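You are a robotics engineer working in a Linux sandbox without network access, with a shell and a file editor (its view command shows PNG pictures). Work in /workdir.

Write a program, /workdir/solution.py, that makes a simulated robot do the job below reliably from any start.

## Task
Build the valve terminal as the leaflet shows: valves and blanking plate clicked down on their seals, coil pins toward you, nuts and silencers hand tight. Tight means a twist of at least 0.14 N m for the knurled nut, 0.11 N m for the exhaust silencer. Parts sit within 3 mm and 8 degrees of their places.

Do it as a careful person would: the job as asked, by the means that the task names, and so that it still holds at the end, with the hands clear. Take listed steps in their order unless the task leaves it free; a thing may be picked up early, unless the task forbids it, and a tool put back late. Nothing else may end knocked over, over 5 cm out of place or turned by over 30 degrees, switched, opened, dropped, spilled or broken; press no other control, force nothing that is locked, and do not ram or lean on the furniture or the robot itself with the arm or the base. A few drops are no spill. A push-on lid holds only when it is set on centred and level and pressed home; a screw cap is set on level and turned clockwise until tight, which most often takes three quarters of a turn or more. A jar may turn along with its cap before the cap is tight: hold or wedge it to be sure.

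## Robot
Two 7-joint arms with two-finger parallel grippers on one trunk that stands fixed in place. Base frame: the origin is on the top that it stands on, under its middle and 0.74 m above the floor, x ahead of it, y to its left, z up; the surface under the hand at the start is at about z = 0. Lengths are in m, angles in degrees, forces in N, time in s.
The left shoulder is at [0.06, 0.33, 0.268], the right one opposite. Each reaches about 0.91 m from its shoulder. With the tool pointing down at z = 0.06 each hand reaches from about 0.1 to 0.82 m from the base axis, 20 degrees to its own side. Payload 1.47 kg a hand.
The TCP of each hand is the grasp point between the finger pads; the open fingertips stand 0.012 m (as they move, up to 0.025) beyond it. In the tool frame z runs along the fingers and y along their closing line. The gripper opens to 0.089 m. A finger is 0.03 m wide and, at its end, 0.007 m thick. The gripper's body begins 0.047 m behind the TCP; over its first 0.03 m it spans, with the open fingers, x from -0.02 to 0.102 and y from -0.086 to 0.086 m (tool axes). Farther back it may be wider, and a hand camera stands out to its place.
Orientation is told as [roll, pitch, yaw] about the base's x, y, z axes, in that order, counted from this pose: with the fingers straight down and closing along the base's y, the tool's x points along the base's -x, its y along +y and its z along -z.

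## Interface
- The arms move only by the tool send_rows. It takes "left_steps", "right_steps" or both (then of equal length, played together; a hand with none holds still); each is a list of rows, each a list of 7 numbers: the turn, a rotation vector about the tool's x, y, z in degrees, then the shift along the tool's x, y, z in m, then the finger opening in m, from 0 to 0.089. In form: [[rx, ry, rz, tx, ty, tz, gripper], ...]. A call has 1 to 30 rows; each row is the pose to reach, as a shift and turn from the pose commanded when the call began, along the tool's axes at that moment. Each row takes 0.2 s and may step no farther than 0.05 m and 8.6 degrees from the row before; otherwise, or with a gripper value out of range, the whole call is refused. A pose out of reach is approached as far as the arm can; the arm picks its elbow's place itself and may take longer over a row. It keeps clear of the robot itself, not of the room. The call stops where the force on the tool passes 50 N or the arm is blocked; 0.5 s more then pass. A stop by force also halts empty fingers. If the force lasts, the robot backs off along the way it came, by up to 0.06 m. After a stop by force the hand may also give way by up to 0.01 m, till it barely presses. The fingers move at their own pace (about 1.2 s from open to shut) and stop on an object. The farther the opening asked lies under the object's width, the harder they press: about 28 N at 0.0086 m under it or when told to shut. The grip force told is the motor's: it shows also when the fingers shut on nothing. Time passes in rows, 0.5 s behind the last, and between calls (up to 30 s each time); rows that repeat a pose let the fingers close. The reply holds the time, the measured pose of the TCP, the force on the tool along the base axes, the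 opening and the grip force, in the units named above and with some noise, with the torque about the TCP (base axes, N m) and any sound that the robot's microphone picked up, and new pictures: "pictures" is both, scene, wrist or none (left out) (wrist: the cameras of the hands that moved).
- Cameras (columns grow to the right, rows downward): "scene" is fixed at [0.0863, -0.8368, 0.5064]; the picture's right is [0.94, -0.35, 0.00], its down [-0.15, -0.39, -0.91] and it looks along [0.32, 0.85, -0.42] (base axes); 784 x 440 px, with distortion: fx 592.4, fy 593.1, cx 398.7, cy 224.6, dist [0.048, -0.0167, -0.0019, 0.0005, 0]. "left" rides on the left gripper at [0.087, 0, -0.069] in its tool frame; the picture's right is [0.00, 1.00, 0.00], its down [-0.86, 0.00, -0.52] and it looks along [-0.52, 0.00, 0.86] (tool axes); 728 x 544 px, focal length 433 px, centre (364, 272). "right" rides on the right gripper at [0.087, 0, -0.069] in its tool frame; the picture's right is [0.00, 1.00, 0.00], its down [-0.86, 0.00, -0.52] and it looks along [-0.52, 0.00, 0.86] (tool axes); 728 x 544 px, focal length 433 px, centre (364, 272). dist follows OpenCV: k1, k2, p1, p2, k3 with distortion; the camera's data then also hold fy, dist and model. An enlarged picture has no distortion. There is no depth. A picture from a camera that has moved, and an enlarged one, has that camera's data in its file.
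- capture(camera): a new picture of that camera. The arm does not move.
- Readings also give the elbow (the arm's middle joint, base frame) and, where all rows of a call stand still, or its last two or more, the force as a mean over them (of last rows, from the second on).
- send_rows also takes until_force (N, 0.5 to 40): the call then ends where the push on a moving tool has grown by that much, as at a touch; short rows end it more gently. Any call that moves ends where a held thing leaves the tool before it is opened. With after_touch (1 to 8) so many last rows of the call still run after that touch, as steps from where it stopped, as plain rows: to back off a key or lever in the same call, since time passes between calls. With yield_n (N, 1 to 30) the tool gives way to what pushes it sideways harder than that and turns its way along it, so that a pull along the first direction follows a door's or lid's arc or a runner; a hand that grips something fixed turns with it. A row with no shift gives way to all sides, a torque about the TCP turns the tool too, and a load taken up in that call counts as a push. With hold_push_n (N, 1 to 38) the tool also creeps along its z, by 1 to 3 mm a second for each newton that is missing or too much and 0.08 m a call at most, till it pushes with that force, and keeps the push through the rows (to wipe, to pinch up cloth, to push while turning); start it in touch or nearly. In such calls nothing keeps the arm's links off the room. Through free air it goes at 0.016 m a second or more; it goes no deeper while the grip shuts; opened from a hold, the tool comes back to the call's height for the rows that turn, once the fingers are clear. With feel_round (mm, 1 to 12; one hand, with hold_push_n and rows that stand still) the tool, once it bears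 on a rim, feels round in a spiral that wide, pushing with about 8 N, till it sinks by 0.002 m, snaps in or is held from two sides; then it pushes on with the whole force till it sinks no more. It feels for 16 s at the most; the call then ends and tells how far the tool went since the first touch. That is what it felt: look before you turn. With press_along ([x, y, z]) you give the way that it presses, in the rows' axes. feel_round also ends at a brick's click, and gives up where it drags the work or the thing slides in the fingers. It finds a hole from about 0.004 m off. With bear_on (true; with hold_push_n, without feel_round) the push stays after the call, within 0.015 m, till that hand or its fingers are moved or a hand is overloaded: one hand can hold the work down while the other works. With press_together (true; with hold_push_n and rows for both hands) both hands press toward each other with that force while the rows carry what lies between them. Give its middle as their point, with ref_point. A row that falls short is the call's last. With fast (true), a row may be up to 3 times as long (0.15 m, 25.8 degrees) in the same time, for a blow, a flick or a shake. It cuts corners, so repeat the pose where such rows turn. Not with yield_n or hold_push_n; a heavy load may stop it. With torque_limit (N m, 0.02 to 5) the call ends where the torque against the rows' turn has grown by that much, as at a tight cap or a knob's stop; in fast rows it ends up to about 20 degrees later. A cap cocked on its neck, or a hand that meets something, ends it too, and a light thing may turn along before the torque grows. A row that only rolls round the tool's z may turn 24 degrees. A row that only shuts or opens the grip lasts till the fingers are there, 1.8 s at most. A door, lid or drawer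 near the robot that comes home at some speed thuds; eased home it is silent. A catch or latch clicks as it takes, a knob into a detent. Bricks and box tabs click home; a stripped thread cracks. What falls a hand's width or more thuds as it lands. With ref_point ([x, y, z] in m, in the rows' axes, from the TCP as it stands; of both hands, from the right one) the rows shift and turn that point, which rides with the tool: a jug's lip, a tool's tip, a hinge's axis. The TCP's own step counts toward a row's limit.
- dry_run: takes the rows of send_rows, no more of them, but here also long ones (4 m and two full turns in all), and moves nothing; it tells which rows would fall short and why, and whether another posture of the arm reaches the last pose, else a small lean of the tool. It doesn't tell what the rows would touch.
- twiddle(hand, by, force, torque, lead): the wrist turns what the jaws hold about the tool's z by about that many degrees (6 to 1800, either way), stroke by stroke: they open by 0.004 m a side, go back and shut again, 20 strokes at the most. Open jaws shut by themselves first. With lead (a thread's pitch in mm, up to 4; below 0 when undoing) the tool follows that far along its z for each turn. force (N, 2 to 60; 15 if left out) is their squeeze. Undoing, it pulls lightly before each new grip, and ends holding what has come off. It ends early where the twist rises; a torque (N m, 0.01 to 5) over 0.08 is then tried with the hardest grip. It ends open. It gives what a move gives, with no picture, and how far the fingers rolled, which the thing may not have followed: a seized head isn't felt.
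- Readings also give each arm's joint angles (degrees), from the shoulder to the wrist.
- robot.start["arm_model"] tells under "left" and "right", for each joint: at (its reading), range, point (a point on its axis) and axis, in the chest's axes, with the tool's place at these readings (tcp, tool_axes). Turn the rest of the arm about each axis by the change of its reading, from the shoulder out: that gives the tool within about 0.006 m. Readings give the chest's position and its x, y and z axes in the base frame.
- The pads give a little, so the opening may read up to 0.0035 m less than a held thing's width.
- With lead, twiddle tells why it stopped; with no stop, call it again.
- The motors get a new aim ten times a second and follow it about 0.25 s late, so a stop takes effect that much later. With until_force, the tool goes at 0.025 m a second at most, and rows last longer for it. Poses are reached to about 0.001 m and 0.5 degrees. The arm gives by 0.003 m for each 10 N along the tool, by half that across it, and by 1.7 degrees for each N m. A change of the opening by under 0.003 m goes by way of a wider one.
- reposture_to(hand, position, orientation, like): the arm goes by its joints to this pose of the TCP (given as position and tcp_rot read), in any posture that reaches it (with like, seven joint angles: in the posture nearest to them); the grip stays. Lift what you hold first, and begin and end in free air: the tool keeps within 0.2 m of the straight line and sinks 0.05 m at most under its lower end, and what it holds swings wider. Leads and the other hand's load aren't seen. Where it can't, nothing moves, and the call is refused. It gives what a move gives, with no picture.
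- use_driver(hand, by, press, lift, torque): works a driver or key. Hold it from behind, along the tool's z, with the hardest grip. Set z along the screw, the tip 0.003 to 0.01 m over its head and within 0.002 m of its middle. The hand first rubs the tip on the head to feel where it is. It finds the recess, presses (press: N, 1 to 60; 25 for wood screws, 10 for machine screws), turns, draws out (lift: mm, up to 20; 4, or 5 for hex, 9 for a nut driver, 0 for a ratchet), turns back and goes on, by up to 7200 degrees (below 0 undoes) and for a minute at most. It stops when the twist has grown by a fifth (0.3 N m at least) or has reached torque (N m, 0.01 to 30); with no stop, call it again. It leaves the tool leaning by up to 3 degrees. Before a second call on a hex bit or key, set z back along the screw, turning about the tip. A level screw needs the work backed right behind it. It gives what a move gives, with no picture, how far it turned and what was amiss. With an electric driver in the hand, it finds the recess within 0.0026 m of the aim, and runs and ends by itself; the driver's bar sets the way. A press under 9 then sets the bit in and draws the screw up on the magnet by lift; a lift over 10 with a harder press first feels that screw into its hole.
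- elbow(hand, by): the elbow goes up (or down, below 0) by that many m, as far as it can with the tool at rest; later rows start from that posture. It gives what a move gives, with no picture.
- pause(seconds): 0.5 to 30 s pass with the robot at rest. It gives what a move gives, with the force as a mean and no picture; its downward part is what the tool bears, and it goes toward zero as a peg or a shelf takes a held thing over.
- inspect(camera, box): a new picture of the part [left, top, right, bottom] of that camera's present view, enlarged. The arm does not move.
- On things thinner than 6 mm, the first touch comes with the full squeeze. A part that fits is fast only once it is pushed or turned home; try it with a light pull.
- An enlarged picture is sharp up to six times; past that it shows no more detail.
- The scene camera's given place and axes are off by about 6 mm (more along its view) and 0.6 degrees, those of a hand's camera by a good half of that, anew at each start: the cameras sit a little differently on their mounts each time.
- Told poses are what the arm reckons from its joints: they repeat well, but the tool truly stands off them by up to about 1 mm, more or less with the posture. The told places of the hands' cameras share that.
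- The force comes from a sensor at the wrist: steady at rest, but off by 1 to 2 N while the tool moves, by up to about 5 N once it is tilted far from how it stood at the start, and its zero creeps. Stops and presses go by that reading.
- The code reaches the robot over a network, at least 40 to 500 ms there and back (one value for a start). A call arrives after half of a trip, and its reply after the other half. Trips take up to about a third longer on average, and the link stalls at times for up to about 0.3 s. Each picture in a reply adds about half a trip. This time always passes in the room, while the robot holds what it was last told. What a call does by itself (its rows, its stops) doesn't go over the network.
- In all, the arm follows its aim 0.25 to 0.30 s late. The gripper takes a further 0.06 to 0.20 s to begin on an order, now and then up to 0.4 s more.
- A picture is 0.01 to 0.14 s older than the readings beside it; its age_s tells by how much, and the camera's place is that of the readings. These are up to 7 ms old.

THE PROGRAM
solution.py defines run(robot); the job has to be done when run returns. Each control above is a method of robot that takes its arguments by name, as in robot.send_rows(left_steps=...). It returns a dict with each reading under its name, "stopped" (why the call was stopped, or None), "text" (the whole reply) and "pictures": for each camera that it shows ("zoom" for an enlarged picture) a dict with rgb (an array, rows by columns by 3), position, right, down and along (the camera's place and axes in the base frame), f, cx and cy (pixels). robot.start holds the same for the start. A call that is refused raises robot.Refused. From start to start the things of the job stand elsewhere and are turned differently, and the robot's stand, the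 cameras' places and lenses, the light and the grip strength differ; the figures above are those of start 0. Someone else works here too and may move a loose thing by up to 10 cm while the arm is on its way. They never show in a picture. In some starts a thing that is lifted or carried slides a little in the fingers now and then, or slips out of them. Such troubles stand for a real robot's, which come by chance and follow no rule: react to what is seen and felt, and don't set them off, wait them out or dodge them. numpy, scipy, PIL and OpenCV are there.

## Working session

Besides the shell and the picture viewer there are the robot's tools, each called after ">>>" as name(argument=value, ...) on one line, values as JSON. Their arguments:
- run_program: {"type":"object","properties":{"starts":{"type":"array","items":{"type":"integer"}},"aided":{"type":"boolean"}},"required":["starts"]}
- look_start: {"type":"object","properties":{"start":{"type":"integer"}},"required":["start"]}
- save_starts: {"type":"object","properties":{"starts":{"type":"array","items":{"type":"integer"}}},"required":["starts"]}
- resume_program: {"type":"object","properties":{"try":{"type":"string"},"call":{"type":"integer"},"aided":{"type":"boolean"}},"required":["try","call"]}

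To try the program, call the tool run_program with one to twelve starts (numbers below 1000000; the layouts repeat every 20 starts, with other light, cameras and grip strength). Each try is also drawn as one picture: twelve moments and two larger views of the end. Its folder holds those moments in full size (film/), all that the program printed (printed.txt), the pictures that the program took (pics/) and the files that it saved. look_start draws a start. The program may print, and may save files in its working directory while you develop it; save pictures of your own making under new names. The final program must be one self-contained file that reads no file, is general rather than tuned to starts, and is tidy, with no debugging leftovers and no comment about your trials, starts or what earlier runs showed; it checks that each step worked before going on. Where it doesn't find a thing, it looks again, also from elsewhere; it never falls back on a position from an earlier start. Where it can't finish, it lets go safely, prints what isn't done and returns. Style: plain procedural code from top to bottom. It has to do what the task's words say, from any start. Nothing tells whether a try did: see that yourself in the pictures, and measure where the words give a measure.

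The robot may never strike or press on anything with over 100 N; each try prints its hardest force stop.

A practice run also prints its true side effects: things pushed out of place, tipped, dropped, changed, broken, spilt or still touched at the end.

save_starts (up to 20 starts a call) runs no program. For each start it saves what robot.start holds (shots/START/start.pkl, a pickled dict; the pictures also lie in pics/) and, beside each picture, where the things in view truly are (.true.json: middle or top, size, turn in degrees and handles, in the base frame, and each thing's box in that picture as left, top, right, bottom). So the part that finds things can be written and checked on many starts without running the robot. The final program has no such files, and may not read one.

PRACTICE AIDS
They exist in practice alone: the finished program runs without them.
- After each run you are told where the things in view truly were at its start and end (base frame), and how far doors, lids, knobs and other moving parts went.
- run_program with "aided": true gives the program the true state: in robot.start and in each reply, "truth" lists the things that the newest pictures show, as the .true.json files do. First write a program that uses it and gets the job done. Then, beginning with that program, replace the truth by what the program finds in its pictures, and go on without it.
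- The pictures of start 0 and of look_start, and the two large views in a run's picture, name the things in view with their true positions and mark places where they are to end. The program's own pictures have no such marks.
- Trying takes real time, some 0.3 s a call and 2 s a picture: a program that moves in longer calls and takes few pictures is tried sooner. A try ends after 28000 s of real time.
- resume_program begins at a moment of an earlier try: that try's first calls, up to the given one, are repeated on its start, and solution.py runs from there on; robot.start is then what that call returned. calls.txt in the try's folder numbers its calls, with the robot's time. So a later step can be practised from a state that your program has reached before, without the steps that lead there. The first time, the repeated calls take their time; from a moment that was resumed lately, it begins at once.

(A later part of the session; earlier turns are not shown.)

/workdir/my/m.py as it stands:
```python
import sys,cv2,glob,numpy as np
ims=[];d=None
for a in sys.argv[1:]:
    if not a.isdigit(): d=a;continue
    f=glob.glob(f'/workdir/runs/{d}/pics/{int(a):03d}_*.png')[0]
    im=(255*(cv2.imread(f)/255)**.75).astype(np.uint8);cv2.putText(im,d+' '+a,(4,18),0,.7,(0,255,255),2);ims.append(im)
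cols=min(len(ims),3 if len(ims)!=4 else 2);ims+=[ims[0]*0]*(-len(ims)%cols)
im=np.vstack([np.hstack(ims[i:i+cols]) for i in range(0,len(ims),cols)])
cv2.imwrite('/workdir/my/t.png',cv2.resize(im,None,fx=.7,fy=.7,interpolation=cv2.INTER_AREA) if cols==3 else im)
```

View /workdir/my/t_a.png

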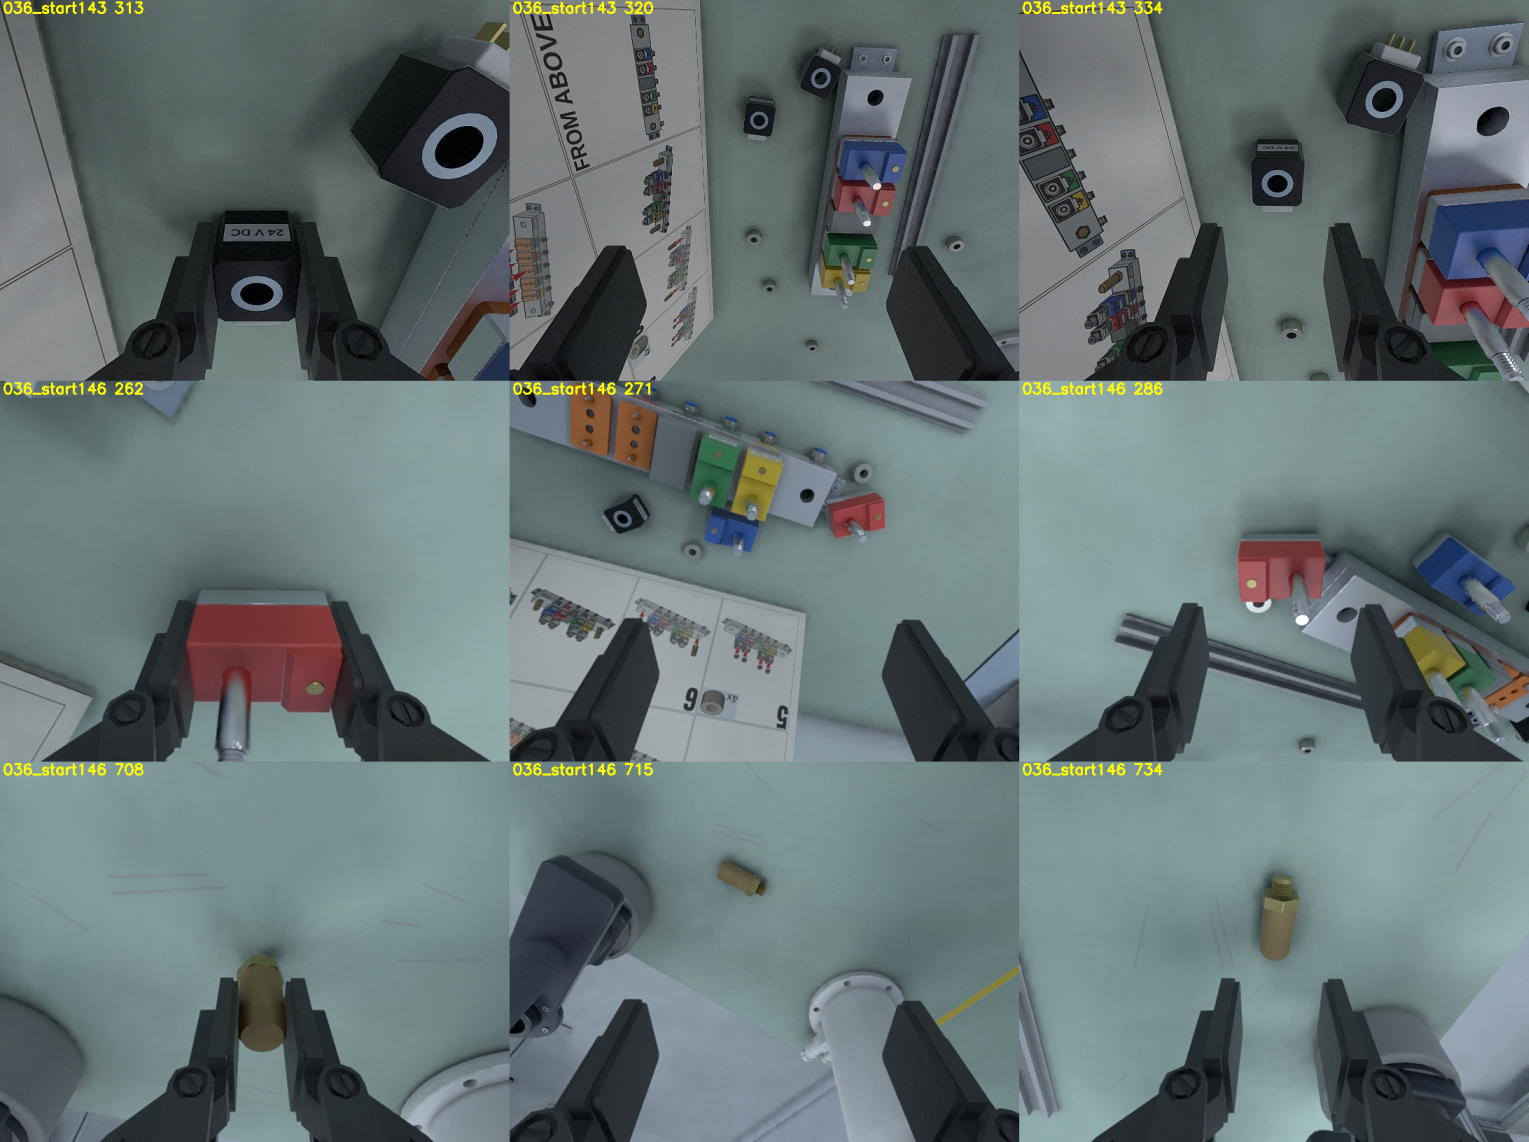

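View /workdir/my/t_b.png

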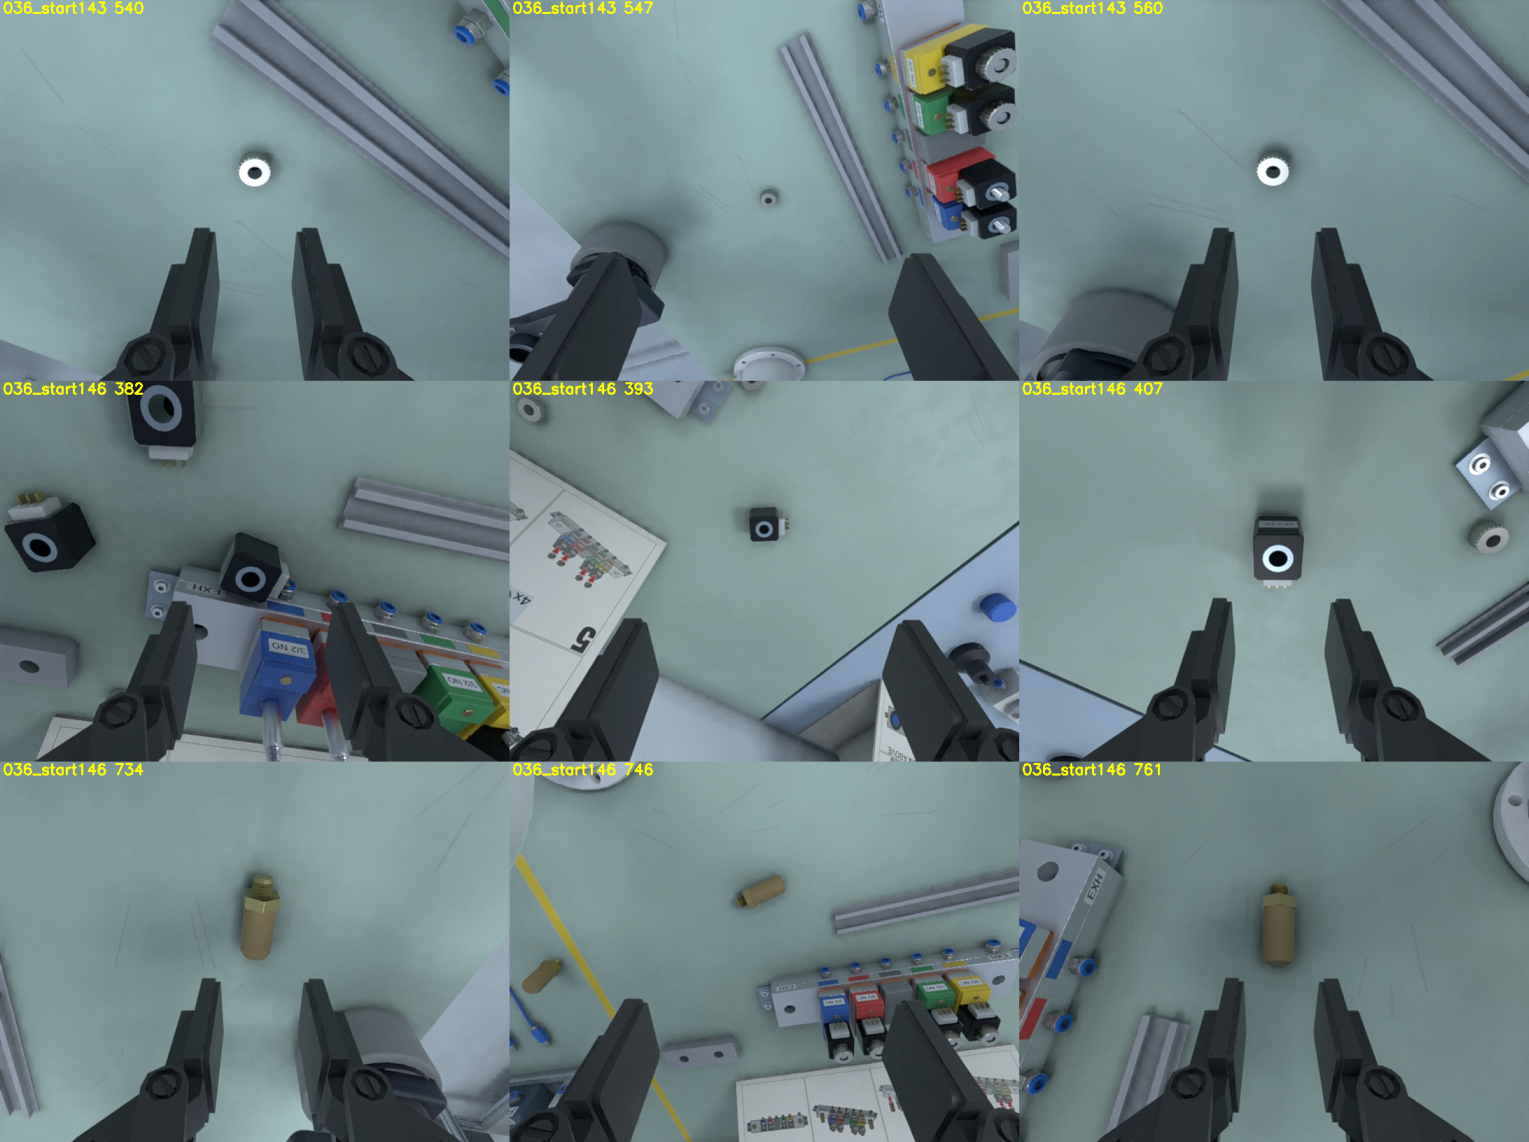

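View /workdir/my/t.png

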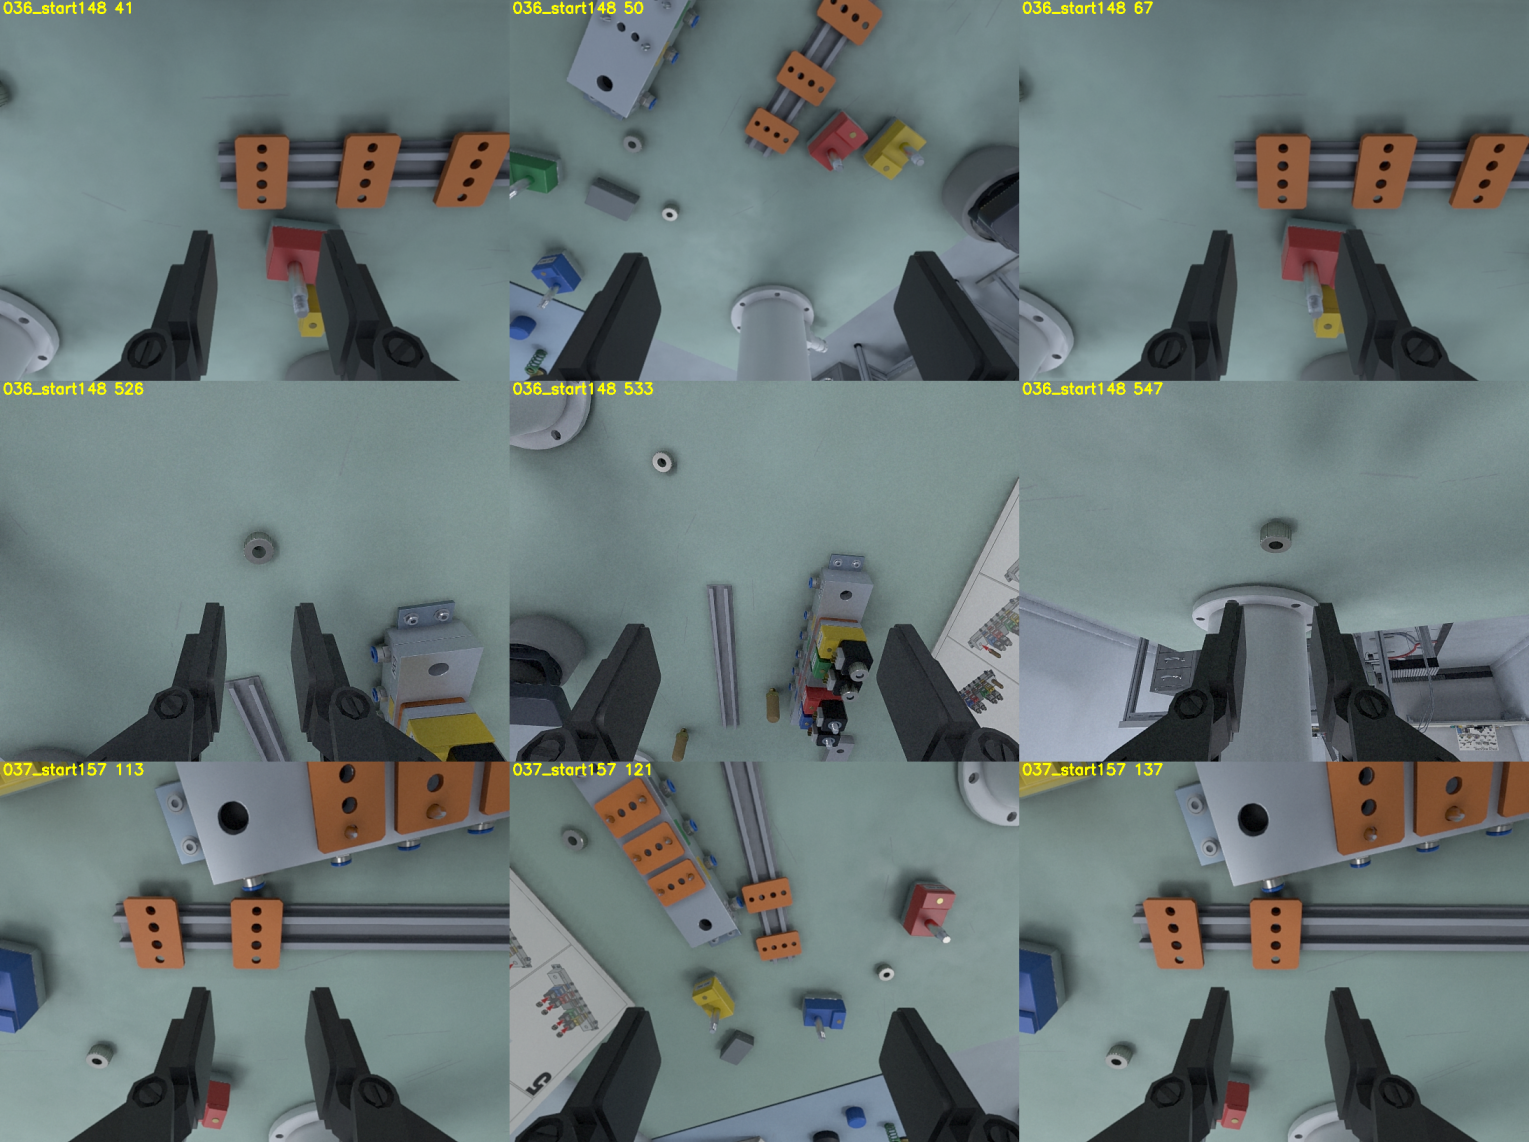

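```bash
cd /workdir && python3 my/m.py 037_start159 445 450 456 037_start157 677 689 696 037_start156 322 330 344 && cp my/t.png my/t_a.png; python3 my/m.py 036_start140 545 564 581 037_start155 226 246 265 037_start153 339 347 352; diff solution.py runs/037_start153/solution.py && diff solution.py runs/036_start140/solution.py && echo same; grep -n -i -E 'open\(|pickle|dbg|note\(|truth|start [0-9]|import ' solution.py; grep -n '#' solution.py | grep -v -- '-----' | cut -c1-150
```

```text
same
6:import functools
7:import heapq
8:import itertools
10:import cv2
11:import numpy as np
12:from scipy.optimize import least_squares
13:from scipy.spatial import ConvexHull, cKDTree
14:from scipy.spatial.transform import Rotation
184:# Points inside each part that show its colour from any side.
193:# Patches that tell a part's sides apart: a shade, whether the patch has it, and points just under its surface.
205:# The move that turns over a part that looks the same either way up.
207:# The ways in which each part can lie, as turns from upright.
671:        # A valve looks much the same after half a turn about its stem.
718:# The room round each arm's column and shoulder that the robot keeps its hands out of.
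862:    # An arm that is hemmed in by the robot itself gets free by way of the middle of the bench.
931:    # A camera's told place may lie a little ahead of its usual place on the hand.
1181:# Point between the pads, turns of the hand about the part, width, how far the tips pass the point, drawback.
1192:# Heights above the seat at which a part is let go where the fingers have no room further down: it slides the rest.
1194:# How far off its middle a part may be held for the fingers to pass its neighbours on the terminal.
1197:# The drawbacks of putting a part down to take it anew, and of just moving it into the open to look at it again.
1398:# How far above its seat a part first meets the pins, the stem or the port.
1400:# The torque to tighten to (N m) and the length of the thread.
1477:        # A part that lies on the terminal may be caught on a mounted one, so it is pulled more gently.
1602:    # The fingers open wide after the tightening, so it has to end with them across the row of valves.
1609:        # The pads may slide round on a part that is down already, so the grip hardens once it should be.
1752:# Tightening a nut drags the coil under it round by about this angle, so the coil is set on that much ahead.
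```

View /workdir/my/t_a.png

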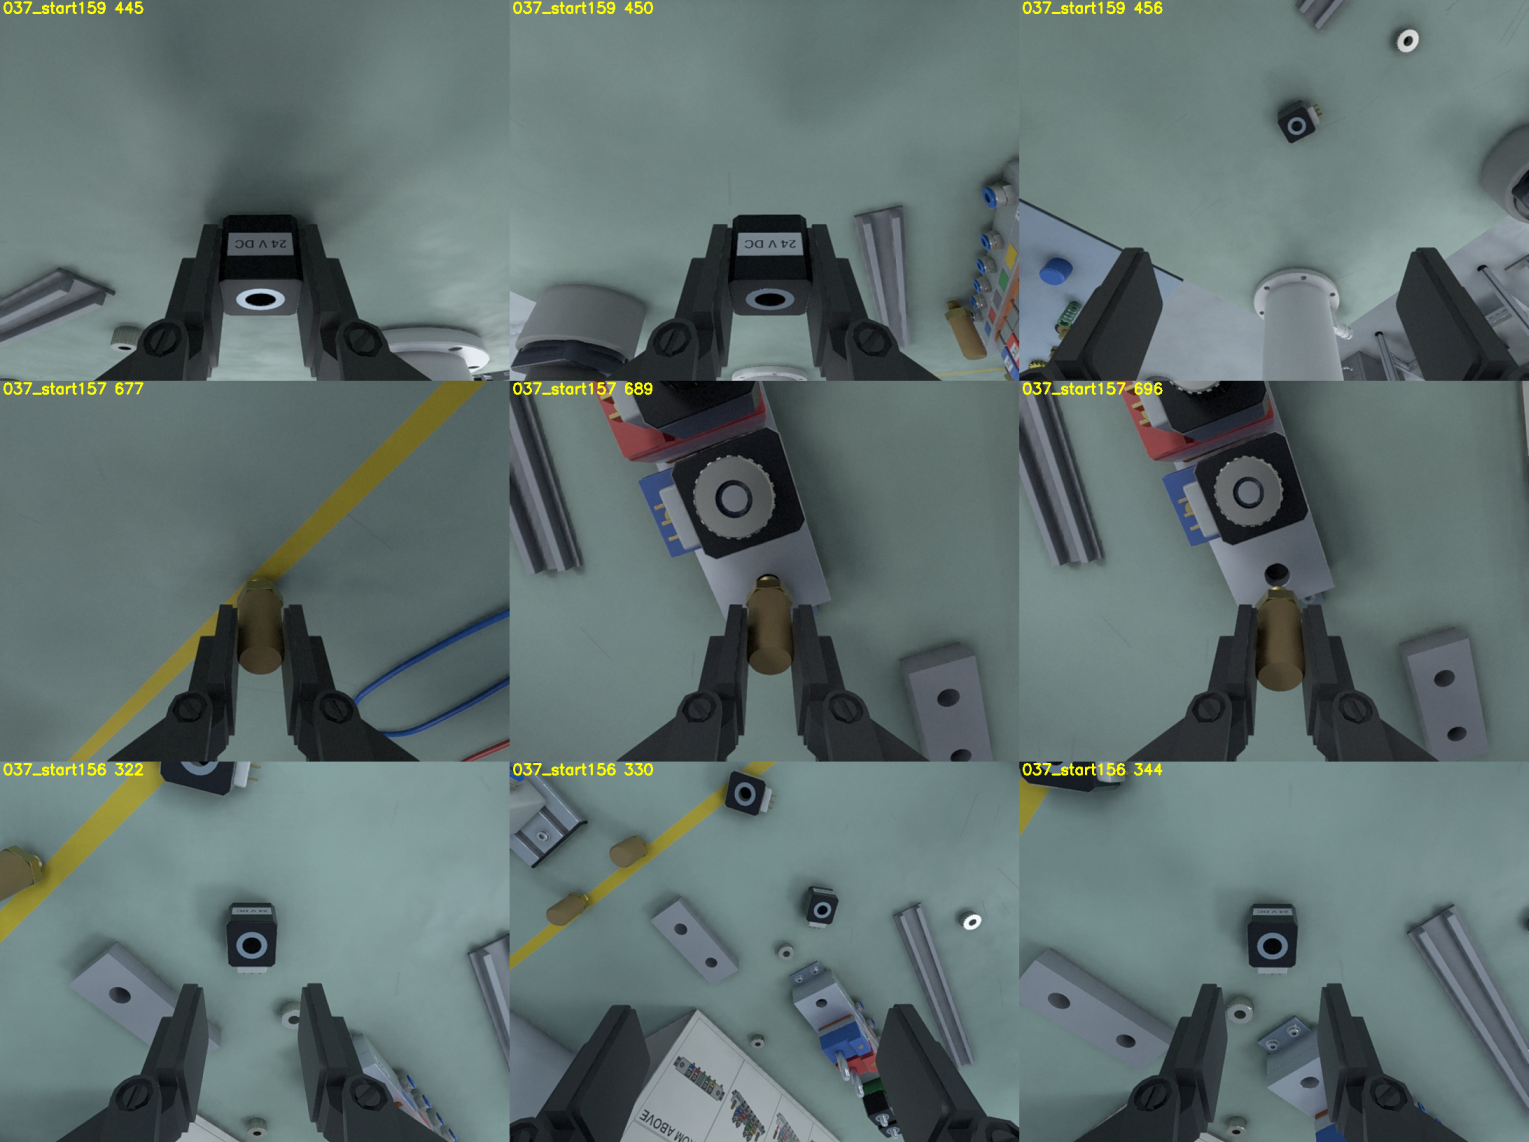

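View /workdir/my/t.png

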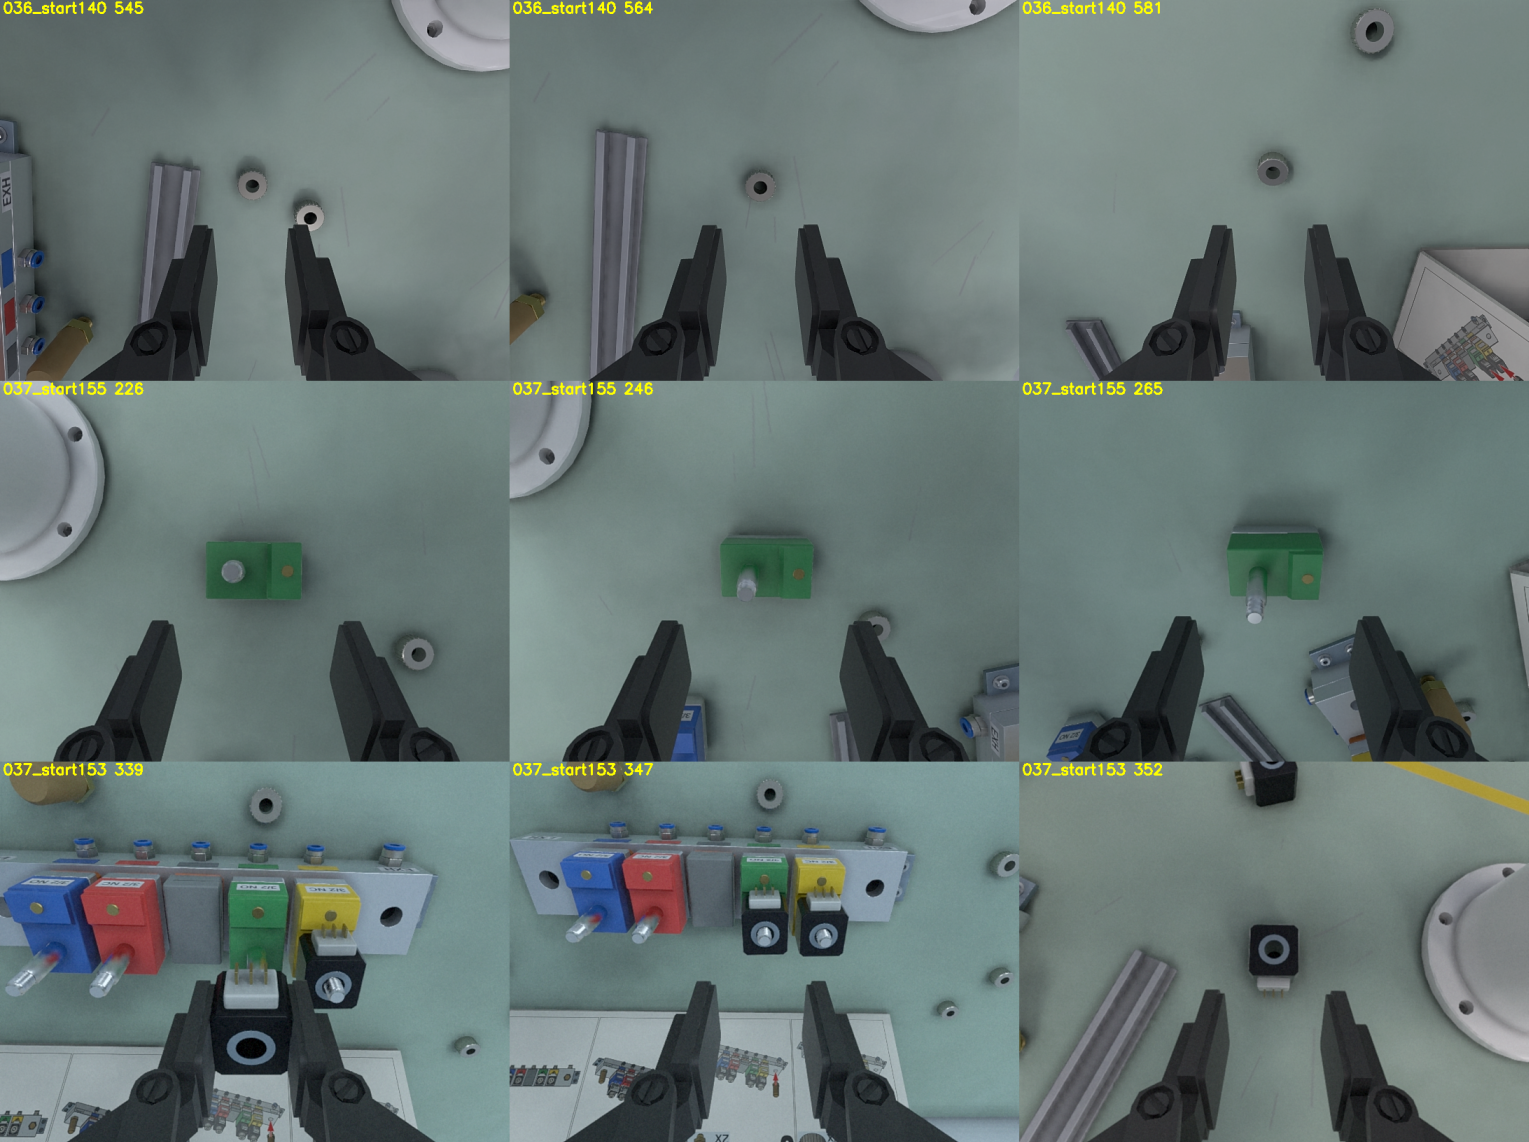

